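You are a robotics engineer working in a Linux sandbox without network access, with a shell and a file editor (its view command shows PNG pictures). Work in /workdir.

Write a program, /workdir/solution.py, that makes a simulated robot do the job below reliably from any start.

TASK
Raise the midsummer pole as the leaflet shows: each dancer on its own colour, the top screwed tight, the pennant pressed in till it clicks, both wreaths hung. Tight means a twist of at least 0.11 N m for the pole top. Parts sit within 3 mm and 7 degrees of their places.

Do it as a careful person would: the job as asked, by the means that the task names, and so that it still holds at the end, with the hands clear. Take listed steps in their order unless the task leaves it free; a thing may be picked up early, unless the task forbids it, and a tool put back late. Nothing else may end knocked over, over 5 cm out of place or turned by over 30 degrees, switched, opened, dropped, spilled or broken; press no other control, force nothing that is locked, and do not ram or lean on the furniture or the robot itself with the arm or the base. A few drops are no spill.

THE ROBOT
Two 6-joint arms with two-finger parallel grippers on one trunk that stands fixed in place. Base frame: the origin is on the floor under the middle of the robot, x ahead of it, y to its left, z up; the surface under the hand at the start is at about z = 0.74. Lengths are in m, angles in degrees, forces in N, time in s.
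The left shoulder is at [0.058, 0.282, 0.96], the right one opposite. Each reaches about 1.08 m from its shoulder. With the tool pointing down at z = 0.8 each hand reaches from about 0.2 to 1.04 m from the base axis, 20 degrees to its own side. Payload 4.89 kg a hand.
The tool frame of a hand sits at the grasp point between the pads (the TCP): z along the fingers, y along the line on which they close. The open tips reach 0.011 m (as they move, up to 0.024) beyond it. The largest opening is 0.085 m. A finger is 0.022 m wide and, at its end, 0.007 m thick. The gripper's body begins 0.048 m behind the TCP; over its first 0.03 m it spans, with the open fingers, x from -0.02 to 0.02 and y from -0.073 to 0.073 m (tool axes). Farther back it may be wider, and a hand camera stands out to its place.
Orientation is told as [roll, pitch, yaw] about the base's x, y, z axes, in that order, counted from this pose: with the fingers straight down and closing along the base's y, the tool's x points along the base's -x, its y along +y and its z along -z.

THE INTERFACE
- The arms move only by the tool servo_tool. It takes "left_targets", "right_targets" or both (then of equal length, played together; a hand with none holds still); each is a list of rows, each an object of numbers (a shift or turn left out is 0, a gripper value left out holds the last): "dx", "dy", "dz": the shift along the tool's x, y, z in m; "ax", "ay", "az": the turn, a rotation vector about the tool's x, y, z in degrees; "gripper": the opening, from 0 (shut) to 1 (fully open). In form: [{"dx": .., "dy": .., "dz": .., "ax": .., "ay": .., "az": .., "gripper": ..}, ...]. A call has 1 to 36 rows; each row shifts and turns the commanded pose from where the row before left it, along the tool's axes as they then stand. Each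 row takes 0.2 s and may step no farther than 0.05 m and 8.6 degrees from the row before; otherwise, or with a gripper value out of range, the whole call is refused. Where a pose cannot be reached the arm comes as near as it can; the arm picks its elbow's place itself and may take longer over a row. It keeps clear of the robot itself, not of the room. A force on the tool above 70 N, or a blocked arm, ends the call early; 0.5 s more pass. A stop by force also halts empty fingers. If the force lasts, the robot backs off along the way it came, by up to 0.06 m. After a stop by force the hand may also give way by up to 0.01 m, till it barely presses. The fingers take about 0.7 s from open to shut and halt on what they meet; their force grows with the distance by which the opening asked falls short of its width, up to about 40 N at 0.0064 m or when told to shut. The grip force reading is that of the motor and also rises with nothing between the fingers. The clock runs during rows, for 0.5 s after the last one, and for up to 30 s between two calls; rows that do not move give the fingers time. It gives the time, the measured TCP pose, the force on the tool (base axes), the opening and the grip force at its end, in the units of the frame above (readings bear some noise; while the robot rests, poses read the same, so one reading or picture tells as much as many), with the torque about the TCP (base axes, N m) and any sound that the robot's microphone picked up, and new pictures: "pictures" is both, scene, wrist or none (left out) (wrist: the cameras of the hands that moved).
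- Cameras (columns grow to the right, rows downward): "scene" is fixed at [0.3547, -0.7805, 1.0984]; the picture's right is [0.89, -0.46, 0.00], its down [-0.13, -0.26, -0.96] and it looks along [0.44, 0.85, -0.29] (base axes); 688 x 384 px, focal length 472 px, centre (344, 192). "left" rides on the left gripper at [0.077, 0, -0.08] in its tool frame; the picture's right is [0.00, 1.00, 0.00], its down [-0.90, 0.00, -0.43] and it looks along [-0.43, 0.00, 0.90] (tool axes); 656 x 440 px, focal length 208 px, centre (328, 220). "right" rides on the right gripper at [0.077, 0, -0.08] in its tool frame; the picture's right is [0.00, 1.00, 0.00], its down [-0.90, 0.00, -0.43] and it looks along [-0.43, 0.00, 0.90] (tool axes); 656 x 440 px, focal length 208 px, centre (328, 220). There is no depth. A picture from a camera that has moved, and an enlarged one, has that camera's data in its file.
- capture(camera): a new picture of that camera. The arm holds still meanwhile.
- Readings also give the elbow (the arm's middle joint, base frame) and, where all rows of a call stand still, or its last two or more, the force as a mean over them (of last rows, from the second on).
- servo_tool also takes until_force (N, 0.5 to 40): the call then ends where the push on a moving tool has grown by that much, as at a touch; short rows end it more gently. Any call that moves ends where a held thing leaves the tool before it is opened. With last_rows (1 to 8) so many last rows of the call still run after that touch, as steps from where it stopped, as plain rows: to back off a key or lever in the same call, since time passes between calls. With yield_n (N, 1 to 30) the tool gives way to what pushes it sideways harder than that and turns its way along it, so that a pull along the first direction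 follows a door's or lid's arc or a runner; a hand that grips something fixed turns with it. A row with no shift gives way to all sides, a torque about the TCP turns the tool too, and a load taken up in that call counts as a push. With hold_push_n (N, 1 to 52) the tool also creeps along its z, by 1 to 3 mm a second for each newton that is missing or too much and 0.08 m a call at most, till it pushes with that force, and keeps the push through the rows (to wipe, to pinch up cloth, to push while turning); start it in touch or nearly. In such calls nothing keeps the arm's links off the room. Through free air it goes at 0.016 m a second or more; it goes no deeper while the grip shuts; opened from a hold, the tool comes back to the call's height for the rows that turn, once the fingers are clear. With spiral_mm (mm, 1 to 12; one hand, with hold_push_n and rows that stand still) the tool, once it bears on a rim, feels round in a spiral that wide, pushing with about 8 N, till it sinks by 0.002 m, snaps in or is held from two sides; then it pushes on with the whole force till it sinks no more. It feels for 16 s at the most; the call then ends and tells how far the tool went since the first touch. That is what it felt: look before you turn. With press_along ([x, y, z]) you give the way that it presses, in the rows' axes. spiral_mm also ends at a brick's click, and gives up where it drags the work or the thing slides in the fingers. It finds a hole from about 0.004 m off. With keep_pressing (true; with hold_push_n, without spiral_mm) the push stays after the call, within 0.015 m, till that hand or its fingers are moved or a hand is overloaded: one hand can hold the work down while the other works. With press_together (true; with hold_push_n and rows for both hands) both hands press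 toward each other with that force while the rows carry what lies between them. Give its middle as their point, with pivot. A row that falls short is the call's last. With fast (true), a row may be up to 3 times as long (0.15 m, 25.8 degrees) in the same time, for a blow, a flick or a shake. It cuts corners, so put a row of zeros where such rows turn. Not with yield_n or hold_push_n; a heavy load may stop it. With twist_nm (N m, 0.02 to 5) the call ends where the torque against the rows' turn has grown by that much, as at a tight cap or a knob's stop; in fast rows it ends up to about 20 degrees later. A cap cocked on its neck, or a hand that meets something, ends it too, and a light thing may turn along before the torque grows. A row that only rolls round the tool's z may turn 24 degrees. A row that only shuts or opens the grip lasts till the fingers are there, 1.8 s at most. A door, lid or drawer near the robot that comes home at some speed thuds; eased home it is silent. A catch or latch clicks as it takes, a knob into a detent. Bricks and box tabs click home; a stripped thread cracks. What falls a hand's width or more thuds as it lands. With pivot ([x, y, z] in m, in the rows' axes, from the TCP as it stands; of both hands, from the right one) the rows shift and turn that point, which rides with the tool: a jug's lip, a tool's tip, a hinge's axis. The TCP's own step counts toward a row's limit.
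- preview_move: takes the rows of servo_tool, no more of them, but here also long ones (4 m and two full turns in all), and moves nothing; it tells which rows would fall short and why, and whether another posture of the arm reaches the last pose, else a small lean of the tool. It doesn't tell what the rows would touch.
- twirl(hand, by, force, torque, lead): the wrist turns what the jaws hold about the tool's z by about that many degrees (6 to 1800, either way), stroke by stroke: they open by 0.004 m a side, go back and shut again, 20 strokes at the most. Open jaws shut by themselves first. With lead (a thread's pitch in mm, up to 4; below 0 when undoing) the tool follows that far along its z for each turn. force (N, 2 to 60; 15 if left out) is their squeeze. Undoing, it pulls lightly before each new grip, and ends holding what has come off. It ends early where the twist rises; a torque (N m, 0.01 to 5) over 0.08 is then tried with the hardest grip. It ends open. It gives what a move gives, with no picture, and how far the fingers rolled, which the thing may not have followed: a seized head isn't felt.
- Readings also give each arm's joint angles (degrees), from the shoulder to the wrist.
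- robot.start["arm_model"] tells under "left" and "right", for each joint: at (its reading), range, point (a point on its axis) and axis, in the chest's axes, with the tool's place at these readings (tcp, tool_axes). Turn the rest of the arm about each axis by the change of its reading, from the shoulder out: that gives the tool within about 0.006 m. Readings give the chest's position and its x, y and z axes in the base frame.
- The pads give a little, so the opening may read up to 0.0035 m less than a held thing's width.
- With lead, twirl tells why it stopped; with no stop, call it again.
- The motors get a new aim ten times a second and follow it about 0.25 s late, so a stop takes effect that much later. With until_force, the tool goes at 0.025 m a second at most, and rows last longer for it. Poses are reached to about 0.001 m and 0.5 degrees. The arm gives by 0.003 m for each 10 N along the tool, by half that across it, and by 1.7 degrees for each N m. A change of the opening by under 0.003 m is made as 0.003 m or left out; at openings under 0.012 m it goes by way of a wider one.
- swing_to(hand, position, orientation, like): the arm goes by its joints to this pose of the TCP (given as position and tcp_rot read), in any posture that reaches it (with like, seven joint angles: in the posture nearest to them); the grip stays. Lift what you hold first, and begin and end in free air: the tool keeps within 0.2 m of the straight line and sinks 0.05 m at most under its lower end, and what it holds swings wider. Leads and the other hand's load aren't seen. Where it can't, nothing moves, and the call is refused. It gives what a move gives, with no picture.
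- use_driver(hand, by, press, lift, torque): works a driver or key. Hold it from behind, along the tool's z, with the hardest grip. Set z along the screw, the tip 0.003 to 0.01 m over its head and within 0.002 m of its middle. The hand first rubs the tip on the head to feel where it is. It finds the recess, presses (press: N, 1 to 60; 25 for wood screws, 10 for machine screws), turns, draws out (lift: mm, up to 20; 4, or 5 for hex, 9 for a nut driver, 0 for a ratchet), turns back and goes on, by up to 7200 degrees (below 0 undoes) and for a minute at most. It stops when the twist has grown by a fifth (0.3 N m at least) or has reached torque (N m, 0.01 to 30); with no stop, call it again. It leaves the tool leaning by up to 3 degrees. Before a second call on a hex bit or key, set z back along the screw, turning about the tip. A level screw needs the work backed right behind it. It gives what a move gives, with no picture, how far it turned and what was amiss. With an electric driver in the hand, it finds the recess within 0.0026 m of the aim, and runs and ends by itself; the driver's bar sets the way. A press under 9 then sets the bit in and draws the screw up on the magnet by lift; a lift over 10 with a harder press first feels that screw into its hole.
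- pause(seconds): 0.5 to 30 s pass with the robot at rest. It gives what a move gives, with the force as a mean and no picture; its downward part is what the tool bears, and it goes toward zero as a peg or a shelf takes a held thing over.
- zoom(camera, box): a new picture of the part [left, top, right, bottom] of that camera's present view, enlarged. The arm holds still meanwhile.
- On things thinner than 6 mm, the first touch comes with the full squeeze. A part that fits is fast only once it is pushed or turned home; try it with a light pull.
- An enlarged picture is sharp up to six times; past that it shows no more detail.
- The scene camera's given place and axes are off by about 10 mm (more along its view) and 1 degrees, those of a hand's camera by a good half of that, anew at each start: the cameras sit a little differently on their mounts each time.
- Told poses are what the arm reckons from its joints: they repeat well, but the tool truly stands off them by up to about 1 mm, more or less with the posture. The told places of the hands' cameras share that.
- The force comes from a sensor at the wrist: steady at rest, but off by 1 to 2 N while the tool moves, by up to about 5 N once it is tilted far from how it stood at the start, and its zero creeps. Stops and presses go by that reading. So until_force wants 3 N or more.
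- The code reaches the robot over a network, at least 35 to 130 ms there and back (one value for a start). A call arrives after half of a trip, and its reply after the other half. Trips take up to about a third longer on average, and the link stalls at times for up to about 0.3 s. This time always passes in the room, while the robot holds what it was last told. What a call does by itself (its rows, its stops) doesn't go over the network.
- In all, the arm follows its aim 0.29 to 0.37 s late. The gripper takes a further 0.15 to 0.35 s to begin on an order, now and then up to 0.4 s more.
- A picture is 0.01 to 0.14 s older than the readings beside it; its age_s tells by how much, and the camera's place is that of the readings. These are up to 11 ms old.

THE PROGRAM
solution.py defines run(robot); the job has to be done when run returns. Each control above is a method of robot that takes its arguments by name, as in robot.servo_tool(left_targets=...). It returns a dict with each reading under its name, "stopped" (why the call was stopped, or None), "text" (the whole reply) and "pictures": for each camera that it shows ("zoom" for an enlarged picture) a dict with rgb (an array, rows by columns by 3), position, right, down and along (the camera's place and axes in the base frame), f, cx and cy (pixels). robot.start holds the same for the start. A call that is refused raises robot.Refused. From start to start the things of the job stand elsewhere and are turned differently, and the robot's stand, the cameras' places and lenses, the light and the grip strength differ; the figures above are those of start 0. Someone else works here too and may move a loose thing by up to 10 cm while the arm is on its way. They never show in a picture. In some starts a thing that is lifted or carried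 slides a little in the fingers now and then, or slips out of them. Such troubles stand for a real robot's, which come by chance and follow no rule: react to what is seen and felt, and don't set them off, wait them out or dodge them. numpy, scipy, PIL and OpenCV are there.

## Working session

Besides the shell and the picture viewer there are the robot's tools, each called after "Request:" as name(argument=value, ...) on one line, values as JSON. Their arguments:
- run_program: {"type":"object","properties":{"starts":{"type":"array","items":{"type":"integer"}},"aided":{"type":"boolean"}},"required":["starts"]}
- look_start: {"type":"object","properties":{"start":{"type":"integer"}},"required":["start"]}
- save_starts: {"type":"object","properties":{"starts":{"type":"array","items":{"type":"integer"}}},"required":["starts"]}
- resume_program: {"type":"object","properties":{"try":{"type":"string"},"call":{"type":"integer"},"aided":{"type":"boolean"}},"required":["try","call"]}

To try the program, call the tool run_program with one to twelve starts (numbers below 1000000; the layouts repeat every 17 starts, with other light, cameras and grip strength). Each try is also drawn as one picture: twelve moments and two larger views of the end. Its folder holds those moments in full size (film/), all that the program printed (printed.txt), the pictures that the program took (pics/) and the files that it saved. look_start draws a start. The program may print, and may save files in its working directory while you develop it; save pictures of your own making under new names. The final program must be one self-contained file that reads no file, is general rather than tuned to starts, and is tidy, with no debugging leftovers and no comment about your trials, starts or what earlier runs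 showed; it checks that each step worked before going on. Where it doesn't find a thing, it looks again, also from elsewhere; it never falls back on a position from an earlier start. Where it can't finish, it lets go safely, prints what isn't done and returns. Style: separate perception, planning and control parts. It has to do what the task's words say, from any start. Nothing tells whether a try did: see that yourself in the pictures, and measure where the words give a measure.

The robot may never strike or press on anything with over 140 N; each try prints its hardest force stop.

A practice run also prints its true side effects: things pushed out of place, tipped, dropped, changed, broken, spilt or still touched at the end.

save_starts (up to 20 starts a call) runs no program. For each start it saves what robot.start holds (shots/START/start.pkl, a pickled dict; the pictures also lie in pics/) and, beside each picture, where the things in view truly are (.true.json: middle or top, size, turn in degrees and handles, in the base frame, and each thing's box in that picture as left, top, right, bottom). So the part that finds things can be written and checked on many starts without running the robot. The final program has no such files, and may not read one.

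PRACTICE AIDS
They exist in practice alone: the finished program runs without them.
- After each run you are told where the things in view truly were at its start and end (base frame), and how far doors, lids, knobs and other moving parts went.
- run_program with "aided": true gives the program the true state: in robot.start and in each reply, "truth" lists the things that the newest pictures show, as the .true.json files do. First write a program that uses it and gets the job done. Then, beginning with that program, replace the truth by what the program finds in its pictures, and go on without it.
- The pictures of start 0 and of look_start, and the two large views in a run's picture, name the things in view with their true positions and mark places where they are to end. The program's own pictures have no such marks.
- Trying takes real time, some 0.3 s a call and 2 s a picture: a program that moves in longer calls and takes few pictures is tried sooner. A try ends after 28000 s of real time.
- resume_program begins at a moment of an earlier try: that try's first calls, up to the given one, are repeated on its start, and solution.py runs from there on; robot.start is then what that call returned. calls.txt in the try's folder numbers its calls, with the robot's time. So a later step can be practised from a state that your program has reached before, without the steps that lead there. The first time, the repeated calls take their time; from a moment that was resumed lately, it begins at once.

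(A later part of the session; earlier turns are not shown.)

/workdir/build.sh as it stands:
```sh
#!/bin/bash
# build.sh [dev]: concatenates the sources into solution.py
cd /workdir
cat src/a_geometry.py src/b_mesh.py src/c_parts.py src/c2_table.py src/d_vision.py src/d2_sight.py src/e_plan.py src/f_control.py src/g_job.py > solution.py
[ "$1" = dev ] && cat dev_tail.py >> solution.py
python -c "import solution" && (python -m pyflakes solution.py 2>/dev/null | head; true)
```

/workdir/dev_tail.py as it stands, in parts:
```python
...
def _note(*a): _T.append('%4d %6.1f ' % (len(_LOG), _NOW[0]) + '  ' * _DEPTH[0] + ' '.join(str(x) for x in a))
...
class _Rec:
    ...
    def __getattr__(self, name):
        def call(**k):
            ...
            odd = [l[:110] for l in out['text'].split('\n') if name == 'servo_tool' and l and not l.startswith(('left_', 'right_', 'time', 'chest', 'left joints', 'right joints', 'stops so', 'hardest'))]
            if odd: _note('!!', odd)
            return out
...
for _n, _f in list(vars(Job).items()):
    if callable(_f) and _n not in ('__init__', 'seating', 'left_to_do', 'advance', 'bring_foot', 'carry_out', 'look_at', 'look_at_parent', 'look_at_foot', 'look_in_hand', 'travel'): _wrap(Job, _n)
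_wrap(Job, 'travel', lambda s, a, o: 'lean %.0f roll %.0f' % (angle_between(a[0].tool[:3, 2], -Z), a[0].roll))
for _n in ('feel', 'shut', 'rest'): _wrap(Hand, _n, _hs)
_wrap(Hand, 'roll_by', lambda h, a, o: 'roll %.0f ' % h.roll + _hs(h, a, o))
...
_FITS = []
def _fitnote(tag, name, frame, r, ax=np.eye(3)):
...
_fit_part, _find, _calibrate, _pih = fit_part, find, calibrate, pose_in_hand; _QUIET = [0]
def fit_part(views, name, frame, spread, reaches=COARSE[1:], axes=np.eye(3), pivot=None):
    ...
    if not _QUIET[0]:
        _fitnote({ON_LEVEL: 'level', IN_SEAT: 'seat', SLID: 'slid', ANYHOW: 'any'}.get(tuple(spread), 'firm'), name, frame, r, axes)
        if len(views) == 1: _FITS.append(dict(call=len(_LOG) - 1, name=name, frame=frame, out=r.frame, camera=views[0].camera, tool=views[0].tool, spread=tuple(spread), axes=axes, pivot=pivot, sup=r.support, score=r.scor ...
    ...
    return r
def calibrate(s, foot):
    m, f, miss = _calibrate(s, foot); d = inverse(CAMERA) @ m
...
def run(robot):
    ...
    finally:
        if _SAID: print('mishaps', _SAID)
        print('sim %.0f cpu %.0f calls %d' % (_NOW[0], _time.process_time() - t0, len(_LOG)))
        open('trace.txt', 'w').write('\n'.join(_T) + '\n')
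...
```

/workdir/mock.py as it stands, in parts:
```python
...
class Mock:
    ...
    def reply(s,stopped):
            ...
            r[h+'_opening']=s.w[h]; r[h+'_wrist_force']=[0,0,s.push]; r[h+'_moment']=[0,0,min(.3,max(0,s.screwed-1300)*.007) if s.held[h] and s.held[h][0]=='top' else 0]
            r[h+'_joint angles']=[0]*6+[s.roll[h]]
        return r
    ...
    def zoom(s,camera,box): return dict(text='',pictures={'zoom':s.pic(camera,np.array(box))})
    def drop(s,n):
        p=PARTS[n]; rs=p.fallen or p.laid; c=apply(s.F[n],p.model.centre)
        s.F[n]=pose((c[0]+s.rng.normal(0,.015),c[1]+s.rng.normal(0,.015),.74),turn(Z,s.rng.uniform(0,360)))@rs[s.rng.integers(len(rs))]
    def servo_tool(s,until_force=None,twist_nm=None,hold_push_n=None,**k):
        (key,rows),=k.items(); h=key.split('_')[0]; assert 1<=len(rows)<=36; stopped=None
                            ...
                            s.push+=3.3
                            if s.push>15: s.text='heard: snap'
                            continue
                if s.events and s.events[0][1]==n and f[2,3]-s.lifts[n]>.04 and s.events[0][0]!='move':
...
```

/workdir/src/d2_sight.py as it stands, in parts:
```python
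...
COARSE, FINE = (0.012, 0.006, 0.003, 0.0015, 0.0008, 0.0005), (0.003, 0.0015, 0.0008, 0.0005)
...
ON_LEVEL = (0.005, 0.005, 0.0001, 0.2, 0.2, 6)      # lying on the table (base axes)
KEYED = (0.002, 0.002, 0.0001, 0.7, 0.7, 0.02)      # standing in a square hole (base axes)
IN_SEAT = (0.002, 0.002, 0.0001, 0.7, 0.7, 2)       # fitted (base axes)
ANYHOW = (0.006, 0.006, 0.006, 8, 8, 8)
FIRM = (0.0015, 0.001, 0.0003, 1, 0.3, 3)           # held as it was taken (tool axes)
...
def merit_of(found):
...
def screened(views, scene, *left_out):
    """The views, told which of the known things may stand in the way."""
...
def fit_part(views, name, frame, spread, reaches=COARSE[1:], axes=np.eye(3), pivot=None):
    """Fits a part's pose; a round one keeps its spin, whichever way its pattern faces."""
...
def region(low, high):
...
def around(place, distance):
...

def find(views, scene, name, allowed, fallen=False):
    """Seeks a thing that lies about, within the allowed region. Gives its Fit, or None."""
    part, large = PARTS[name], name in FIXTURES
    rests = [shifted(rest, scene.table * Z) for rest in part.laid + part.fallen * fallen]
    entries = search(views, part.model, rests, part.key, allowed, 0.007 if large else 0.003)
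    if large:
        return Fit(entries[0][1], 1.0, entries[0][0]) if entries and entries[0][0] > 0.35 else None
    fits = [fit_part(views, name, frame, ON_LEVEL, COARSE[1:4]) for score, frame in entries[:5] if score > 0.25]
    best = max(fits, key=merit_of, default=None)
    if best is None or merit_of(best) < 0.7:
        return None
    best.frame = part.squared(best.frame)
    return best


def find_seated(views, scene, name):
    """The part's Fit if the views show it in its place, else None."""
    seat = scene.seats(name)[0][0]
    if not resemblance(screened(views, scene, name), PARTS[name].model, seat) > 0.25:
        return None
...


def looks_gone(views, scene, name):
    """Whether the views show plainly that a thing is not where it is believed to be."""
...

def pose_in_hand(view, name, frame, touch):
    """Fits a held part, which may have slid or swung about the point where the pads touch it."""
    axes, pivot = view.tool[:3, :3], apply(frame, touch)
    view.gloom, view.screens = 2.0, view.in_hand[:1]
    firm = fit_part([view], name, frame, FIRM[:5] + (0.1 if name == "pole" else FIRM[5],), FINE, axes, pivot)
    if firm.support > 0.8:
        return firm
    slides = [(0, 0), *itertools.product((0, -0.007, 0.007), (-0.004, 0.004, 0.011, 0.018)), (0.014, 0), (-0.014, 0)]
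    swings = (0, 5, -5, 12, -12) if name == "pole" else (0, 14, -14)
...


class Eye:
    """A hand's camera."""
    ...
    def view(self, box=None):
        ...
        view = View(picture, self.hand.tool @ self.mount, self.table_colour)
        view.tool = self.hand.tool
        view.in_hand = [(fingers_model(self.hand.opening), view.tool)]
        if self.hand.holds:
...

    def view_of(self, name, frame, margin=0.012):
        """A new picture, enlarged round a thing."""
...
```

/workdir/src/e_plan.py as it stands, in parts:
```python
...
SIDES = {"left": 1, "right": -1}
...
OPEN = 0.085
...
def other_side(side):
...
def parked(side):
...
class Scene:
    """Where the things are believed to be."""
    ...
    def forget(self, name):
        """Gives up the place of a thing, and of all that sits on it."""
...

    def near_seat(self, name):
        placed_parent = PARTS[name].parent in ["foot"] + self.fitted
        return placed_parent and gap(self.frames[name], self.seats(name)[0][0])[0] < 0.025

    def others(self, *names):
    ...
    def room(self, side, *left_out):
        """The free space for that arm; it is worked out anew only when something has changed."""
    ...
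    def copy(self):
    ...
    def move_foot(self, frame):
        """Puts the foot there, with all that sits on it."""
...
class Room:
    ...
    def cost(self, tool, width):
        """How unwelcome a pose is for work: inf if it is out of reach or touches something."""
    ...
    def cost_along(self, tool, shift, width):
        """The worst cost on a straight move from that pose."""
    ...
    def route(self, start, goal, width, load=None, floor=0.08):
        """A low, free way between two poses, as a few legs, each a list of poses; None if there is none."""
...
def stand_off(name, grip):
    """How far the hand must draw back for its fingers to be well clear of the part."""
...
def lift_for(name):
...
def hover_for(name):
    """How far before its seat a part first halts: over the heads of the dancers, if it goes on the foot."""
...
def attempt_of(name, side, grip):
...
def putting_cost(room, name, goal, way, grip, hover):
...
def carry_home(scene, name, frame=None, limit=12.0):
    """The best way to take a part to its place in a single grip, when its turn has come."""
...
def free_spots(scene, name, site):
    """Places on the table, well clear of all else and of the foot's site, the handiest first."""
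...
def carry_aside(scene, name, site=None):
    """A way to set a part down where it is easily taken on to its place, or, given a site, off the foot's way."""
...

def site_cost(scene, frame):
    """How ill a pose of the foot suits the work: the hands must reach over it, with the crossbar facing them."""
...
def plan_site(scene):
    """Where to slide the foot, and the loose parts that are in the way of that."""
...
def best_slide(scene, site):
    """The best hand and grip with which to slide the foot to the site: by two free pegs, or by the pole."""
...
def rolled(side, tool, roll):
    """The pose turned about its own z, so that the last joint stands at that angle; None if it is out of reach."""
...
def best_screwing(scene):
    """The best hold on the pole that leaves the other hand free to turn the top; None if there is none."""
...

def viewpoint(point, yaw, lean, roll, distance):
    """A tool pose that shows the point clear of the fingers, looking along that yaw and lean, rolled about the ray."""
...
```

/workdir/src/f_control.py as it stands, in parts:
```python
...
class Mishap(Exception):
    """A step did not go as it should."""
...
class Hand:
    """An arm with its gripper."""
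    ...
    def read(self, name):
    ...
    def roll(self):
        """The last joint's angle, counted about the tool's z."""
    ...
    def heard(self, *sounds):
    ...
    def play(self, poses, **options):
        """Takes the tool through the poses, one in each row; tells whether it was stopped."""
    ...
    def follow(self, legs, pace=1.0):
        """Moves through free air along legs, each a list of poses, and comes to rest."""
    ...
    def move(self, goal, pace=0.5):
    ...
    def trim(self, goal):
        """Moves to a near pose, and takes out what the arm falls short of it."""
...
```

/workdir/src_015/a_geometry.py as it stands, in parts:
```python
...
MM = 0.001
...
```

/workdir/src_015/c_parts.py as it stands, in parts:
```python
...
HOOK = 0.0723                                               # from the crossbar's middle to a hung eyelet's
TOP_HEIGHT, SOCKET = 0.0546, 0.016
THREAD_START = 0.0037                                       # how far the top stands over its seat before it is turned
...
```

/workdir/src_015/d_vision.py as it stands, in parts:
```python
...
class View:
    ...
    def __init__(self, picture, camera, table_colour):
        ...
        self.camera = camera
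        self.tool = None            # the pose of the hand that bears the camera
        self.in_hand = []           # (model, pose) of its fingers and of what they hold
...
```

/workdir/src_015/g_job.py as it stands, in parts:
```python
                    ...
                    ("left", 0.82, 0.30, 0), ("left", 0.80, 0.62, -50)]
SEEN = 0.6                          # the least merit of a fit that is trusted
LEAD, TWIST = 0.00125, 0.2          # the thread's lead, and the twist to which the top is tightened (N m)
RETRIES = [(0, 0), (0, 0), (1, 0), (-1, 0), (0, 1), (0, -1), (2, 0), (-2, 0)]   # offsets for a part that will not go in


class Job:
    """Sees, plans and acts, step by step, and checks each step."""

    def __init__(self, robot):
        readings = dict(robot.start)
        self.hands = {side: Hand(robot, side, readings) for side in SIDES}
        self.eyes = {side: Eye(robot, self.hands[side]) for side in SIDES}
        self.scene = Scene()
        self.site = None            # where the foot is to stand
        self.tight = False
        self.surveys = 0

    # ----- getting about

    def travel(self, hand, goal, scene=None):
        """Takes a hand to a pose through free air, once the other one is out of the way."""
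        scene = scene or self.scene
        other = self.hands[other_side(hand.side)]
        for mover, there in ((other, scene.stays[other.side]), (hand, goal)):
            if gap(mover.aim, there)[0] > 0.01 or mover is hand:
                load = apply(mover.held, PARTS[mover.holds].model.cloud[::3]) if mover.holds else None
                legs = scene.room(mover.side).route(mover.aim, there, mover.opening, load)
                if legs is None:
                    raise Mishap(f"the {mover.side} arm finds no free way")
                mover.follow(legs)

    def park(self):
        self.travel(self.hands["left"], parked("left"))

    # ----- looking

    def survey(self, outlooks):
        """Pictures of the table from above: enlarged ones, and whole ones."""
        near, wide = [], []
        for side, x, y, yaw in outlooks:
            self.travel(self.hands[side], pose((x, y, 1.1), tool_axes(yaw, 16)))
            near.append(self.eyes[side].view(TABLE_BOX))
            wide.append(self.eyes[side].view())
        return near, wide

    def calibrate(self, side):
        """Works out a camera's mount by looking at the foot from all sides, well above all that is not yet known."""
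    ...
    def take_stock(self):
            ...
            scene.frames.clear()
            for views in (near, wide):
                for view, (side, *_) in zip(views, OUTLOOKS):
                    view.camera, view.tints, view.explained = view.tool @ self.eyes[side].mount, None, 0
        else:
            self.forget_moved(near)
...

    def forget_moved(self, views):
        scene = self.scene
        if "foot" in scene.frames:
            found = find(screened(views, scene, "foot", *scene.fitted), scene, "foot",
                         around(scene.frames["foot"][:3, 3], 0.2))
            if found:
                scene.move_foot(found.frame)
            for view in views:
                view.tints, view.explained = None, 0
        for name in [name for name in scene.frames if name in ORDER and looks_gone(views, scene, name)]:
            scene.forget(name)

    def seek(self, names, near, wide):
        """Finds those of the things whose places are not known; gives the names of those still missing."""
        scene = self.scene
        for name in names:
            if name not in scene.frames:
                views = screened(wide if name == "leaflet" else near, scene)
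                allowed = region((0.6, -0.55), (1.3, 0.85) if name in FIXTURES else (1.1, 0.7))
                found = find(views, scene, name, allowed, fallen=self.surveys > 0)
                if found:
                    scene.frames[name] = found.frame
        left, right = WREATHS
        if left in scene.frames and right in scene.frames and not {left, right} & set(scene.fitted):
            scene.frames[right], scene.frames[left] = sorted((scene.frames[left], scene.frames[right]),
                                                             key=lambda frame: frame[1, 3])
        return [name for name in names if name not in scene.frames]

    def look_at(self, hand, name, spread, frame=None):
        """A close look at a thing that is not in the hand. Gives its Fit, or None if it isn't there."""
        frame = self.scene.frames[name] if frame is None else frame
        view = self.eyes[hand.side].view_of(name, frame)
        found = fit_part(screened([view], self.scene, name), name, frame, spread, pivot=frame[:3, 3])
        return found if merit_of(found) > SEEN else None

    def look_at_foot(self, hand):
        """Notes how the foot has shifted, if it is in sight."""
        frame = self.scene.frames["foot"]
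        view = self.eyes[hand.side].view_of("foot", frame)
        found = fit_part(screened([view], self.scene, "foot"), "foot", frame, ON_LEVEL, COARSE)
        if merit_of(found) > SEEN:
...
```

```bash
cd /workdir && python - <<'E'
p='src/d2_sight.py'; s=open(p).read()
a=s.index('def find('); b=s.index('def find_seated')
s=s[:a]+'''def find(views, scene, name, allowed, fallen=False):
    """Seeks a thing that lies about, within the allowed region. Gives its Fit, or None."""
    part, large = PARTS[name], name in FIXTURES
    rests = [shifted(rest, scene.table * Z) for rest in part.laid + part.fallen * fallen]
    entries = search(views, part.model, rests, part.key, allowed, 0.007 if large else 0.003)
    if large and name != "rack":
        return Fit(entries[0][1], 1.0, entries[0][0]) if entries and entries[0][0] > 0.35 else None
    fits = [fit_part(views, name, frame, ON_LEVEL, COARSE[1:4]) for score, frame in entries[:5] if score > 0.25]
    best = max(fits, key=merit_of, default=None)
    if best is None or merit_of(best) < 0.7:
        return None
    if name == "pole" and best.frame[2, 2] > 0.9 and "rack" in scene.frames:
        place = np.r_[apply(best.frame, part.model.centre)[:2], rests[0][2, 3]]
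        best = fit_part(views, name, pose(place, scene.frames["rack"][:3, :3]), KEYED, COARSE[1:4])
    best.frame = part.squared(best.frame)
    return best


'''+s[b:]
open(p,'w').write(s)

p='src/g_job.py'; s=open(p).read()
a=s.index('SEEN = 0.6'); b=s.index('    # ----- looking')
s=s[:a]+'''SEEN = 0.6                          # the least merit of a fit that is trusted
SAG = 0.013                         # room under a carried part, in case it slides in the fingers
LEAD, TWIST = 0.00125, 0.2          # the thread's lead, and the twist to which the top is tightened (N m)
RETRIES = [(0, 0), (0, 0), (1, 0), (-1, 0), (0, 1), (0, -1)]     # offsets (mm) for a part that will not go in
LAST_TOUCHES = {"top": "tightening the top", "pennant": "pressing the pennant home"}
MOST_STEPS, MOST_MISHAPS = 90, 12


class Job:
    """Sees, plans and acts, step by step, and checks each step."""

    def __init__(self, robot):
        readings = dict(robot.start)
        self.robot = robot
        self.hands = {side: Hand(robot, side, readings) for side in SIDES}
        self.eyes = {side: Eye(robot, self.hands[side]) for side in SIDES}
        self.scene = Scene()
        self.site = None            # where the foot is to stand
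        self.attempt = None         # the grip that is being tried
        self.origin = None          # the grip by which the held part was taken, and the pose from which
        self.surveys = 0

    # ----- getting about

    def travel(self, hand, goal, scene=None):
        """Takes a hand to a pose through free air, once the other one is out of the way."""
        scene = scene or self.scene
        other = self.hands[other_side(hand.side)]
        for mover, there in ((other, scene.stays[other.side]), (hand, goal)):
            if gap(mover.aim, there)[0] > 0.01 or mover is hand:
                load = None
                if mover.holds:
                    load = apply(mover.held, PARTS[mover.holds].model.cloud[::3])
                    load = np.vstack([load] + [load[::2] - SAG * tool[2, :3] for tool in (mover.aim, there)])
                legs = scene.room(mover.side).route(mover.aim, there, mover.opening, load)
                if legs is None:
                    raise Mishap(f"the {mover.side} arm finds no free way")
                mover.follow(legs)

'''+s[b:]
a=s.index('    def forget_moved')
s=s[:a]+'''    def forget_moved(self, views):
        scene = self.scene
        if "foot" in scene.frames:
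            found = find(screened(views, scene, "foot", *scene.fitted), scene, "foot",
                         around(scene.frames["foot"][:3, 3], 0.2))
            if found:
                scene.move_foot(found.frame)
            for view in views:
                view.tints, view.explained = None, 0
        for name in ORDER:
            if name in scene.frames and looks_gone(views, scene, name):
                scene.forget(name)

    def seek(self, names, near, wide):
        """Finds those of the things whose places are not known; gives the names of those still missing."""
        scene = self.scene
        for name in names:
            if name not in scene.frames:
                views = screened(wide if name == "leaflet" else near, scene)
                allowed = region((0.6, -0.55), (1.3, 0.85) if name in FIXTURES else (1.1, 0.7))
                found = find(views, scene, name, allowed, fallen=self.surveys > 0)
                if found:
                    scene.frames[name] = found.frame
            if name == "foot" and name in scene.frames:
                self.note_seated([other for other in ORDER if other in names], near)
        left, right = WREATHS
        if left in scene.frames and right in scene.frames and not {left, right} & set(scene.fitted):
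            scene.frames[right], scene.frames[left] = sorted((scene.frames[left], scene.frames[right]),
                                                             key=lambda frame: frame[1, 3])
        return [name for name in names if name not in scene.frames]

    def note_seated(self, names, views):
        scene = self.scene
        for name in names:
            found = name not in scene.frames and scene.has_seat(name) and find_seated(views, scene, name)
            if found:
                scene.frames[name] = PARTS[name].squared(found.frame)
                scene.fitted.append(name)

    def look_at(self, hand, name, spread, frame=None):
        """A close look at a thing that is not in the hand. Gives its Fit, or None if it isn't there."""
        frame = self.scene.frames[name] if frame is None else frame
        view = self.eyes[hand.side].view_of(name, frame)
        spread = KEYED if name == "pole" and frame[2, 2] > 0.9 else spread
        found = fit_part(screened([view], self.scene, name), name, frame, spread, pivot=frame[:3, 3])
        return found if merit_of(found) > SEEN else None

    def look_at_foot(self, hand):
        """Notes how the foot has shifted, if it is in sight."""
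        frame = self.scene.frames["foot"]
        views = screened([self.eyes[hand.side].view_of("foot", frame)], self.scene, "foot")
        found = fit_part(views, "foot", frame, ON_LEVEL, COARSE)
        if merit_of(found) > 1.2:
            self.scene.move_foot(found.frame)
        elif hand.aim[2, 2] < -0.7 and resemblance(views, PARTS["foot"].model, frame) < 0.75:
            raise Mishap("the foot is not where it was")

    def look_at_parent(self, hand, name):
        parent = PARTS[name].parent
        if parent == "foot":
            self.look_at_foot(hand)
        else:
            found = self.look_at(hand, parent, IN_SEAT)
            if found:
                self.scene.frames[parent] = found.frame

    def look_in_hand(self, hand, grip):
        """Notes how the held part sits in the fingers."""
        frame = hand.tool @ hand.held
        view = self.eyes[hand.side].view_of(hand.holds, frame)
        found = pose_in_hand(view, hand.holds, frame, grip.point)
        if found.support > 0.4:
            hand.held = inverse(view.tool) @ found.frame

    # ----- taking and putting

    def grasp(self, hand, name, carry):
        """Shuts the fingers on a thing. Tells False, having touched nothing, if it needs a new plan."""
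        scene, grip = self.scene, carry.grip
        planned, back, wide = scene.frames[name], stand_off(name, grip), grip.width + carry.spare
        self.attempt = attempt_of(name, hand.side, grip)
        self.travel(hand, backed(planned @ grip.tool, back))
        hand.open(wide)
        if name == "foot" or name in scene.fitted:
            self.look_at_foot(hand)
        if name != "foot":
            found = self.look_at(hand, name, IN_SEAT if name in scene.fitted else ON_LEVEL)
            if found:
                scene.frames[name] = found.frame
            elif name not in scene.fitted:
                scene.forget(name)
                raise Mishap(f"the {name} is not where it was")
        if gap(scene.frames[name], planned)[0] > 0.006 or gap(scene.frames[name], planned)[1] > 8:
            return False
        tool = scene.frames[name] @ grip.tool
        hand.move(backed(tool, back))
        self.reach_in(hand, tool, back, wide)
        hand.shut()
        if abs(hand.opening - grip.width) > 0.004:
            raise Mishap(f"the fingers missed the {name}")
        return True

    def reach_in(self, hand, tool, back, wide):
        """Feels the open fingers forward to the pose."""
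        hand.way_out = wide, back
        if hand.feel(back * tool[:3, 2], 5):
            short = gap(hand.tool, tool)[0]
            if short > 0.003:
                hand.way_out = wide, back - short
                raise Mishap("the fingers met something on their way")
            hand.move(backed(hand.aim, 0.001), 0.25)

    def lift(self, hand, name, grip):
        frame = self.scene.frames[name]
        hand.holds, hand.held, self.origin = name, inverse(hand.tool) @ frame, (grip, frame)
        hand.way_out = grip.width + 0.008, stand_off(name, grip)
        self.scene.forget(name)
        if hand.feel(lift_for(name) * Z, 12):
            hand.rest()
            raise Mishap(f"the {name} is stuck")

    def feel_in(self, hand, tool, way, entry):
        """Feels the held part along the way till the tool is at that pose; tells whether it got there."""
        def short():
            return (tool[:3, 3] - hand.tool[:3, 3]) @ way

        name = hand.holds
        hand.trim(shifted(tool, -(entry + 0.003) * way))
        hand.feel((entry + (0.003 if name in WREATHS else 0.007)) * way, 4, 0.002)
        for angle in (4, -8, 12, -16, 8) if name in ("pole", "crossbar") else ():
            if short() > 0.003:
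                hand.waggle(way, (hand.tool @ hand.held)[:3, 3], angle)
        if short() > 0.003 and name not in WREATHS:
            hand.spiral(way)
        if short() > 0.003:
            hand.move(shifted(hand.aim, -(entry + 0.014 - short()) * way), 0.25)
        return short() <= 0.003

    def set_down(self, hand, grip, goal):
        """Puts the held part on the table, or into the rack."""
        name, planned = hand.holds, goal @ grip.tool
        part, racked = PARTS[name], name in ("pole", "pennant") and goal[2, 2] > 0.9
        self.travel(hand, shifted(planned, (0.025 + 0.019 * racked) * Z))
        self.look_in_hand(hand, grip)
        goal = part.nearest(planned @ hand.held, goal)
        if racked:
            if not self.feel_in(hand, goal @ inverse(hand.held), -Z, 0.019):
                raise Mishap(f"the {name} does not go back")
        else:
            hand.move(shifted(goal @ inverse(hand.held), 0.008 * Z))
            hand.feel(-0.014 * Z, 3, 0.002)
        hand.let_go()
        found = self.look_at(hand, name, ON_LEVEL, goal)
        if found is None:
            raise Mishap(f"the {name} did not stay where it was put")
        self.scene.frames[name] = part.squared(found.frame)

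    def set_aside(self, name, carry):
        """Moves a part to a handier place on the table."""
        hand = self.hands[carry.side]
        if self.grasp(hand, name, carry):
            self.lift(hand, name, carry.grip)
            self.set_down(hand, carry.grip, carry.goal)

    def slide_foot(self, carry):
        """Drags the foot to its site."""
        hand, scene = self.hands[carry.side], self.scene
        if self.grasp(hand, "pole" if "pole" in scene.fitted else "foot", carry):
            start = scene.frames["foot"]
            tool = inverse(start) @ shifted(hand.aim, 0.0005 * Z)
            hand.follow([[between(start, carry.goal, share) @ tool for share in np.linspace(0, 1, 9)]], 0.3)
            scene.move_foot(carry.goal)
            hand.let_go()
            self.look_at_foot(hand)

    def seating(self, hand, planned):
        """The tool's pose, near the planned one, at which the held part sits in its place; and the way in."""
        seats, way = self.scene.seats(hand.holds)
        return PARTS[hand.holds].nearest(planned @ hand.held, seats[0]) @ inverse(hand.held), way

    def insert(self, hand, grip, planned):
        """Brings the held part before its place, lines it up by sight, and feels it in."""
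        name = hand.holds
        entry = PARTS[name].entry
        tool, way = self.seating(hand, planned)
        self.travel(hand, shifted(tool, -hover_for(name) * way))
        self.look_in_hand(hand, grip)
        self.look_at_foot(hand)
        tool, way = self.seating(hand, planned)
        if gap(tool, planned)[0] > 0.025 or gap(tool, planned)[1] > 15:
            if putting_cost(self.scene.room(hand.side, PARTS[name].parent), name, tool, way,
                            grip._replace(tool=np.eye(4)), hover_for(name)) == np.inf:
                raise Mishap(f"the {name} cannot be put in as it is held")
        if name == "crossbar":
            aside = -np.sign(tool[0, 1]) * 0.028 * tool[:3, 1]
            hand.move(shifted(tool, aside - (entry + 0.014) * way))
            self.look_at_parent(hand, name)
        for offset in RETRIES:
            hand.move(shifted(self.seating(hand, planned)[0], -(entry + 0.014) * way))
            self.look_in_hand(hand, grip)
            if name != "crossbar":
                self.look_at_parent(hand, name)
            tool, way = self.seating(hand, planned)
            across = axes_from(way, tool[:3, 1] if abs(tool[:3, 1] @ way) < 0.7 else tool[:3, 0])
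            if self.feel_in(hand, shifted(tool, across[:, :2] @ offset * MM), way, entry):
                return
        raise Mishap(f"the {name} does not go in")

    def press_home(self, hand, most):
        """Pushes down on the pennant till it clicks, or with that force; tells whether it clicked."""
        start, unloaded = hand.aim, hand.read("wrist_force")[2]
        for depth in np.arange(0.002, 0.021, 0.002):
            hand.play([shifted(start, -depth * Z)] * 2)
            clicked = hand.heard("snap", "click")
            if clicked or hand.read("wrist_force")[2] - unloaded > most:
                break
        hand.move(pose(hand.tool[:3, 3], hand.aim[:3, :3]), 0.25)
        return clicked

    def fit_in(self, name, carry):
        """Takes a part to its place, and checks that it sits there."""
        hand, part, grip, scene = self.hands[carry.side], PARTS[name], carry.grip, self.scene
        if not self.grasp(hand, name, carry):
            return
        self.lift(hand, name, grip)
        self.insert(hand, grip, carry.goal @ grip.tool)
        clicked = name == "pennant" and self.press_home(hand, 30)
        if name in WREATHS:
            hand.move(shifted(hand.aim, -0.0025 * Z), 0.25)
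        frame = hand.tool @ hand.held
        hand.let_go()
        if part.parent == "foot":
            self.look_at_foot(hand)
        seat = part.nearest(frame, scene.seats(name)[0][0])
        seat = shifted(seat, -0.003 * Z * (name in WREATHS))
        found = self.look_at(hand, name, ANYHOW if name in WREATHS else IN_SEAT, seat)
        if found is None:
            raise Mishap(f"the {name} is not in its place")
        scene.frames[name] = part.squared(found.frame)
        if gap(found.frame, seat)[0] < 0.006:
            scene.fitted.append(name)
            scene.finished |= {name} if clicked else set()

    def press_pennant(self):
        """Presses the pennant home with the shut fingers."""
        scene = self.scene
        knob = apply(scene.frames["pennant"], (0, 0, PENNANT_HEIGHT))
        side, tool = best_press(scene, knob + (tip_reach(0) + 0.02) * Z)
        hand = self.hands[side]
        self.travel(hand, shifted(tool, 0.03 * Z))
        found = self.look_at(hand, "top", IN_SEAT)
        if found is None:
            raise Mishap("the top is not on the pole")
        hand.shut()
        hand.trim(pose(apply(found.frame, (0, 0, TOP_HEIGHT - SOCKET + PENNANT_HEIGHT + tip_reach(0) + 0.01)),
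                       tool[:3, :3]))
        hand.way_out = 0.0, 0.04
        if not hand.feel(-0.014 * Z, 4, 0.002):
            raise Mishap("the pennant is not in the top")
        self.press_home(hand, 34)
        hand.let_go()
        scene.finished.add("pennant")

    # ----- screwing

    def screw_down(self, hand, place, axis, wide):
        """Turns the top, stroke by stroke, till it is tight. Gives the angle that it took."""
        angle = 0.0
        for _ in range(10):
            idle, first, twists = hand.read("moment") @ axis, hand.roll, [0.0]
            hand.shut()
            while hand.roll < 150 and np.mean(twists[-2:]) < TWIST and len(twists) < 40:
                if twists[-1] < 0.07:
                    hand.roll_by(160 - hand.roll, 10, hold_push_n=3, twist_nm=0.06)
                else:
                    hand.roll_by(5, 2.5)
                hand.rest()
                twists.append(hand.read("moment") @ axis - idle)
            angle += hand.roll - first
            hand.open(wide)
            if np.mean(twists[-2:]) >= TWIST:
                return angle
            hand.roll_by(-160 - hand.roll, 22)
            hand.trim(pose(place - min(THREAD_START, LEAD * angle / 360) * axis, axes_from(-axis, hand.aim[:3, 1])))
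        raise Mishap("the top does not get tight")

    def tighten(self):
        """Screws the top down with one hand while the other holds the pole."""
        scene = self.scene
        hold = best_screwing(scene)
        if hold is None:
            raise Mishap("the hands cannot reach the pole and its top")
        holder, hand = self.hands[hold.side], self.hands[other_side(hold.side)]
        if not self.grasp(holder, "pole", hold):
            return
        scene.stays[holder.side] = holder.aim
        back, wide = stand_off("top", SCREW_GRIP), SCREW_GRIP.width + 0.008
        self.travel(hand, rolled(hand.side, backed(scene.frames["top"] @ SCREW_GRIP.tool, back), -160))
        hand.open(wide)
        found = self.look_at(hand, "top", IN_SEAT)
        if found is None:
            raise Mishap("the top is not on the pole")
        place, axis = apply(found.frame, SCREW_GRIP.tool[:3, 3]), scene.frames["pole"][:3, 2]
        tool = pose(place, axes_from(-axis, hand.aim[:3, 1]))
        hand.trim(backed(tool, back))
        self.reach_in(hand, tool, back, wide)
        self.screw_down(hand, place, axis, wide)
        hand.let_go()
        holder.let_go()
        scene.stays[hand.side] = hand.aim
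        self.travel(holder, parked(holder.side))
        scene.stays = {side: parked(side) for side in SIDES}
        self.look_at_foot(hand)
        self.look_at_parent(hand, "left wreath")
        found = self.look_at(hand, "top", IN_SEAT, shifted(scene.frames["top"], -THREAD_START * axis))
        if found is None:
            raise Mishap("the top is not on the pole")
        scene.frames["top"] = PARTS["top"].squared(found.frame)
        scene.finished.add("top")

    # ----- the order of things

    def bring_foot(self):
        """Does one thing toward having the foot where both hands reach it; tells False if nothing is left to do."""
        scene = self.scene
        if self.site is not None:
            distance, angle = gap(scene.frames["foot"], self.site)
            if distance < 0.015 and angle < 10:
                return False
        site, blockers = plan_site(scene)
        carry = site is not None and (carry_aside(scene, blockers[0], site[:3, 3]) if blockers
                                      else best_slide(scene, site))
        self.site = site if carry else scene.frames["foot"]
        if carry and blockers:
            self.set_aside(blockers[0], carry)
        elif carry:
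            self.slide_foot(carry)
        return True

    def advance(self):
        """Does the next step of the leaflet, or what must be done to make it possible."""
        scene = self.scene
        if self.bring_foot():
            return
        if "top" in scene.fitted and "top" not in scene.finished:
            return self.tighten()
        if "pennant" in scene.fitted and "pennant" not in scene.finished:
            return self.press_pennant()
        waiting = [name for name in ORDER if name not in scene.fitted]
        dancers = [name for name in waiting if name in DANCERS]
        early = dancers or ([name for name in waiting if name != "pennant"] if waiting[0] == "pole" else waiting[:1])
        carries = {name: carry_home(scene, name, limit=7) for name in early}
        for name in early:
            aside = not carries[name] and carry_aside(scene, name)
            if aside:
                return self.set_aside(name, aside)
        options = [(carries.get(name) or carry_home(scene, name, limit=16), name) for name in dancers or waiting[:1]]
        carry, name = min(options, key=lambda option: option[0].cost if option[0] else np.inf)
        if carry is None:
            raise Mishap(f"no hand can bring the {name} to its place")
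        self.fit_in(name, carry)

    def left_to_do(self):
        return (["fitting the " + name for name in ORDER if name not in self.scene.fitted]
                + [work for name, work in LAST_TOUCHES.items() if name not in self.scene.finished])

    def empty_hands(self):
        """Puts back what is held, and takes the fingers off everything."""
        scene = self.scene
        for hand in sorted(self.hands.values(), key=lambda hand: hand.aim[2, 2]):
            if hand.holds and self.origin:
                (grip, frame), self.origin = self.origin, None
                self.set_down(hand, grip, frame)
            if hand.holds:
                self.travel(hand, free_release(scene, hand.side, hand.holds, hand.aim, hand.held))
                hand.feel(-0.04 * Z, 3)
            if hand.way_out:
                hand.let_go()
        for side, hand in self.hands.items():
            if gap(scene.stays[side], parked(side))[0] > 0.01:
                scene.stays[other_side(side)] = self.hands[other_side(side)].aim
                self.travel(hand, parked(side))
                break
        scene.stays = {side: parked(side) for side in SIDES}

    def carry_out(self):
        """Works through the leaflet. After a mishap, and at the end, it looks everything over anew."""
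        mishaps, in_doubt, just_looked = 0, True, False
        for _ in range(MOST_STEPS):
            try:
                if mishaps >= MOST_MISHAPS or just_looked and not self.left_to_do():
                    self.empty_hands()
                    self.travel(self.hands["left"], parked("left"))
                    break
                just_looked = in_doubt or not self.left_to_do()
                if just_looked:
                    self.empty_hands()
                    self.take_stock()
                    in_doubt = False
                else:
                    self.advance()
            except (Mishap, self.robot.Refused) as mishap:
                print("Mishap:", mishap)
                self.scene.failures.append(self.attempt)
                mishaps, in_doubt, just_looked, self.attempt = mishaps + 1, True, False, None
                if mishaps > MOST_MISHAPS + 3:
                    break
        print("Not done: " + ", ".join(self.left_to_do()) if self.left_to_do() else "The pole stands.")


def run(robot):
    Job(robot).carry_out()
'''
open(p,'w').write(s)

p='src/c_parts.py'; s=open(p).read()
s=s.replace('TOP_HEIGHT, SOCKET = 0.0546, 0.016','TOP_HEIGHT, SOCKET, PENNANT_HEIGHT = 0.0546, 0.016, 0.064')
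open(p,'w').write(s)

p='src/e_plan.py'; s=open(p).read()
s=s.replace('''    def near_seat(self, name):
        placed_parent = PARTS[name].parent in ["foot"] + self.fitted
        return placed_parent and gap(self.frames[name], self.seats(name)[0][0])[0] < 0.025
''','''    def has_seat(self, name):
        return PARTS[name].parent in ["foot"] + self.fitted

    def near_seat(self, name):
        return self.has_seat(name) and gap(self.frames[name], self.seats(name)[0][0])[0] < 0.025
''')
s=s.replace('''def site_cost(''','''def free_release(scene, side, name, tool, held):
    """A pose at which the held part, as it hangs, is a little over a free spot of the table."""
    then = scene.copy()
    then.frames[name] = tool @ held
    for spot in free_spots(then, name, scene.frames["foot"][:3, 3]):
        there = pose(spot + 0.02 * Z) @ resting(PARTS[name].model, then.frames[name][:3, :3]) @ inverse(held)
        for rise in (0, 0.02, 0.04):
            if scene.room(side).cost(shifted(there, rise * Z), OPEN / 2) < np.inf:
                return shifted(there, rise * Z)
    return parked(side)


def site_cost(''')
s=s.replace('''def viewpoint(''','''def best_press(scene, place):
    """The hand, and its pose, with which to press down at that place."""
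    options = [(side, pose(place, tool_axes(yaw))) for side in SIDES for yaw in range(-90, 91, 30)]
    return min(options, key=lambda option: scene.room(option[0], "pennant").cost_along(option[1], 0.03 * Z, 0.03))


def viewpoint(''')
open(p,'w').write(s)

p='dev_tail.py'; s=open(p).read()
s=s.replace("for _n in ('feel', 'shut', 'rest')","for _n in ('feel', 'shut', 'rest', 'spiral', 'waggle')")
s=s.replace("'advance', 'bring_foot', 'carry_out',","'advance', 'bring_foot', 'carry_out', 'reach_in', 'note_seated', 'feel_in',")
s=s.replace("{ON_LEVEL: 'level',","{KEYED: 'keyed', ON_LEVEL: 'level',")
s=s.replace("if odd: _note('!!', odd)","odd = [l for l in odd if 'as much as was asked' not in l]\n            if odd: _note('!!', odd)").replace("l[:110]","l[:200]")
s=s.replace("def calibrate(s, foot):","""def pose_in_hand(view, name, frame, touch):
    _QUIET[0] += 1
    try: r = _pih(view, name, frame, touch)
    finally: _QUIET[0] -= 1
    _fitnote('hand', name, frame, r, view.tool[:3, :3])
    _FITS.append(dict(call=len(_LOG) - 1, name=name, frame=frame, out=r.frame, spread=FIRM, axes=view.tool[:3, :3], pivot=apply(frame, touch), screens=[]))
    return r
def calibrate(s, foot):""")
s=s.replace("        if _SAID: print('mishaps', _SAID)\n","        if _SAID: print('at', [x.split(':')[0] for x in _SAID])\n")
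open(p,'w').write(s)

p='mock.py'; s=open(p).read()
s=s.replace("[0]*6+[s.roll[h]]","[0]*6+[-SIDES[h]*s.roll[h]]").replace("hold_push_n=None,**k","hold_push_n=None,spiral_mm=None,press_along=None,**k")
s=s.replace("    def drop(s,n):","    def pause(s,seconds): s.t+=seconds; return s.reply(None)\n    def drop(s,n):")
open(p,'w').write(s)
E
./build.sh dev; export OMP_NUM_THREADS=1 OPENBLAS_NUM_THREADS=1; (time python mock.py 1 2>&1 | tail -12) & (python mock.py 3 drop:red_dancer move:crossbar slide:pole 2>&1 | tail -12); wait
```

```text
Mishap: the right arm finds no free way
Mishap: the right arm finds no free way
Mishap: the right arm finds no free way
Mishap: the right arm finds no free way
Mishap: the right arm finds no free way
Mishap: the right arm finds no free way
Mishap: the right arm finds no free way
Mishap: the right arm finds no free way
Not done: fitting the white dancer, fitting the crossbar, fitting the top, fitting the pennant, fitting the left wreath, fitting the right wreath, tightening the top, pressing the pennant home
at ['118', '227', '357', '433', '452', '469', '486', '503', '520', '537', '554', '571']
sim 958 cpu 261 calls 573
fitted 8 screwed 1334
Mishap: the right arm finds no free way
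Mishap: the right arm finds no free way
Mishap: the right arm finds no free way
Mishap: the right arm finds no free way
Mishap: the right arm finds no free way
Mishap: the right arm finds no free way
Mishap: the right arm finds no free way
Mishap: the right arm finds no free way
Not done: fitting the purple dancer, fitting the red dancer, fitting the blue dancer, fitting the yellow dancer, fitting the white dancer, fitting the crossbar, fitting the pennant, fitting the left wreath, fitting the right wreath, pressing the pennant home
at ['330', '372', '427', '446', '463', '480', '497', '514', '531', '548', '565', '582']
sim 985 cpu 307 calls 584
fitted 8 screwed 1334
real	5m21.809s
user	5m3.544s
sys	0m4.753s
```

```bash
cd /workdir && grep -B4 MISHAP tmp/mock1/trace.txt | head -24 | cut -c1-170; echo; grep -B3 MISHAP tmp/mock3/trace.txt | head -20 | cut -c1-170
```

```text
 323  600.2     trim [719.6 20.0 1029.6] ->  err[0.0 -0.0 -0.1] 0.0
 324  602.5     feel [0.0 -0.1 -23.0]  0.002 -> 1 at[719.6 19.9 1011.8] F[0.0 0.0 0.0] M[0.00 0.00 0.00] w6.0
 324  602.5   press_home right 
 329  607.0     !! ['heard: snap']
 330  608.9     MISHAP the right arm was held up
--
 365  669.1     trim [719.6 22.4 1034.6] ->  err[0.0 0.0 0.0] 0.0
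 366  671.4     feel [0.0 -0.1 -23.0]  0.002 -> 1 at[719.6 22.3 1017.7] F[0.0 0.0 0.0] M[0.00 0.00 0.00] w6.0
 366  671.4   press_home right 
 371  675.9     !! ['heard: snap']
 372  677.8     MISHAP the right arm was held up
--
 424  760.3   ~ seat top sup 0.25 sc 0.68 at [721.2 19.3 918.9] d [0.9 2.7 0.0] [-0.2 0.1 -0.0]
 425  761.6   shut ->  at[719.4 16.8 1095.8] F[0.0 0.0 0.0] M[0.00 0.00 0.00] w0.0
 426  764.1   trim [721.1 19.9 1051.9] ->  err[-0.0 0.1 -0.1] 0.0
 427  766.2   feel [-0.0 -0.0 -14.0]  0.002 -> 0 at[721.1 20.0 1037.8] F[0.0 0.0 0.0] M[0.00 0.00 0.00] w0.0
 427  766.2   MISHAP the pennant is not in the top
--
 442  787.5   seek   
 442  787.5     ~ find pennant None
 442  787.5   survey 
 444  793.5     travel right [800.0 -450.0 1100.0] ->  lean 16 roll -67
 446  793.5       MISHAP the right arm finds no free way
--

 115  226.8   lift left red dancer 
 116  228.9     feel [0.0 0.0 30.0]  -> 0 at[979.8 207.5 802.5] F[0.0 0.0 0.0] M[0.00 0.00 0.00] w22.8
 116  228.9   insert left  [713.3 -47.9 794.8]
 118  231.3       MISHAP the red dancer slipped out of the fingers
--
 223  403.5   grasp left crossbar carry(0.6 left w20 c0.0 tilt0 sp16 goal[770 -50 912])
 225  412.1     travel left [680.0 359.8 816.5] ->  lean 0 roll -59
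 227  413.4     ~ level crossbar sup 0.00 sc 0.00 at [679.9 359.9 740.2] d [0.0 0.0 0.0] [0.0 0.0 0.0]
 227  413.4     MISHAP the crossbar is not where it was
--
 351  647.3     feel [0.0 0.0 -23.0]  0.002 -> 1 at[769.8 -49.3 1011.7] F[0.0 0.0 0.0] M[0.00 0.00 0.00] w6.0
 351  647.3   press_home right 
 356  651.8     !! ['heard: snap']
 357  653.7     MISHAP the right arm was held up
--
 431  758.2   shut ->  at[769.8 -50.4 1101.2] F[0.0 0.0 0.0] M[0.00 0.00 0.00] w0.0
 432  760.5   trim [769.3 -50.0 1061.3] ->  err[0.0 -0.1 -0.0] 0.0
 433  762.6   feel [-0.0 -0.0 -14.0]  0.002 -> 0 at[769.3 -50.0 1047.3] F[0.0 0.0 0.0] M[0.00 0.00 0.00] w0.0
 433  762.6   MISHAP the pennant is not in the top
--
```

```bash
cd /workdir && python - <<'E'
p='src/g_job.py'; s=open(p).read()
s=s.replace('''        for side, x, y, yaw in outlooks:
            self.travel(self.hands[side], pose((x, y, 1.1), tool_axes(yaw, 16)))
            near.append(self.eyes[side].view(TABLE_BOX))
            wide.append(self.eyes[side].view())
        return near, wide''','''        for side, x, y, yaw in outlooks:
            tool = outlook(self.scene, side, x, y, yaw)
            if tool is not None:
                self.travel(self.hands[side], tool)
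                near.append(self.eyes[side].view(TABLE_BOX))
                wide.append(self.eyes[side].view())
        return near, wide''')
s=s.replace('''            for views in (near, wide):
                for view, (side, *_) in zip(views, OUTLOOKS):
                    view.camera, view.tints, view.explained = view.tool @ self.eyes[side].mount, None, 0
''','''            for view in near + wide:
                view.camera, view.tints, view.explained = view.tool @ self.eyes[view.side].mount, None, 0
''')
open(p,'w').write(s)
p='src/d_vision.py'; s=open(p).read()
s=s.replace("        self.tool = None            # the pose of the hand that bears the camera","        self.side, self.tool = None, None       # the hand that bears the camera, and its pose")
open(p,'w').write(s)
p='src/d2_sight.py'; s=open(p).read()
s=s.replace("        view.tool = self.hand.tool\n","        view.side, view.tool = self.hand.side, self.hand.tool\n")
open(p,'w').write(s)
p='src/e_plan.py'; s=open(p).read()
s=s.replace('''def viewpoint(''','''def outlook(scene, side, x, y, yaw):
    """A free pose, high over that place or near it, from which to look at the table; None if there is none."""
    tools = (pose((x - back, y, z), tool_axes(yaw, 16)) for back in (0, 0.05, 0.1) for z in (1.1, 1.15))
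    return next((tool for tool in tools if scene.room(side).cost(shifted(tool, -0.01 * Z), OPEN) < 2.5), None)


def viewpoint(''')
open(p,'w').write(s)
p='mock.py'; s=open(p).read()
s=s.replace("""                            if s.push>15: s.text='heard: snap'
                            continue""","""                            if s.push>15: s.text='heard: snap'
                            s.T[h]=new; s.held[h]=(n,inverse(new)@s.F[n]); continue""")
open(p,'w').write(s)
E
./build.sh dev; export OMP_NUM_THREADS=1 OPENBLAS_NUM_THREADS=1; python - <<'E'
from vf import *
sc=Scene()
for o in [("right", 0.70, -0.33, 0), ("right", 0.70, -0.07, 0), ("left", 0.70, 0.19, 0), ("left", 0.70, 0.47, 0),("right", 0.80, -0.45, 50), ("right", 0.78, 0.08, -50), ("left", 0.78, 0.0, 50),("left", 0.82, 0.30, 0), ("left", 0.80, 0.62, -50)]:
    t=outlook(sc,*o); print(o,None if t is None else (t[:3,3],round(sc.room(o[0]).cost(t,OPEN),2)))
E
(python mock.py 1 2>&1 | tail -5) & (python mock.py 14 drop:left_wreath 2>&1 | tail -5); wait
```

```text
('right', 0.7, -0.33, 0) (array([ 0.7 , -0.33,  1.1 ]), np.float64(0.01))
('right', 0.7, -0.07, 0) (array([ 0.7 , -0.07,  1.1 ]), np.float64(0.06))
('left', 0.7, 0.19, 0) (array([0.7 , 0.19, 1.1 ]), np.float64(0.03))
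('left', 0.7, 0.47, 0) (array([0.7 , 0.47, 1.1 ]), np.float64(0.06))
('right', 0.8, -0.45, 50) (array([ 0.8 , -0.45,  1.1 ]), np.float64(0.22))
('right', 0.78, 0.08, -50) (array([0.73, 0.08, 1.1 ]), inf)
('left', 0.78, 0.0, 50) (array([0.78, 0.  , 1.1 ]), np.float64(0.89))
('left', 0.82, 0.3, 0) (array([0.82, 0.3 , 1.1 ]), np.float64(0.0))
('left', 0.8, 0.62, -50) (array([0.8 , 0.62, 1.1 ]), np.float64(0.27))
blue d 0.1/0.1 yellow 0.1/0.1 red da 0.1/0.1 white  0.2/0.0 purple 0.2/0.1 pole 0.4/18.0 crossb 0.1/0.3 top 0.3/0.0 pennan 1.1/0.1 left w 3.9/0.8 right  2.5/0.3 The pole stands.
sim 707 cpu 128 calls 388
fitted 11 screwed 1334
Mishap: no hand can bring the blue dancer to its place
Mishap: no hand can bring the blue dancer to its place
Not done: fitting the blue dancer, fitting the pole, fitting the crossbar, fitting the top, fitting the pennant, fitting the left wreath, fitting the right wreath, tightening the top, pressing the pennant home
sim 467 cpu 144 calls 287
fitted 1 screwed 0
```

```bash
cd /workdir && sed -i 's/scene.room(side).cost(shifted(tool, -0.01 \* Z), OPEN) < 2.5), None)/scene.room(side).cost_along(tool, -0.01 * Z, OPEN) < 2.5), None)/' src/e_plan.py && ./build.sh dev
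```

```text
(no output)
```

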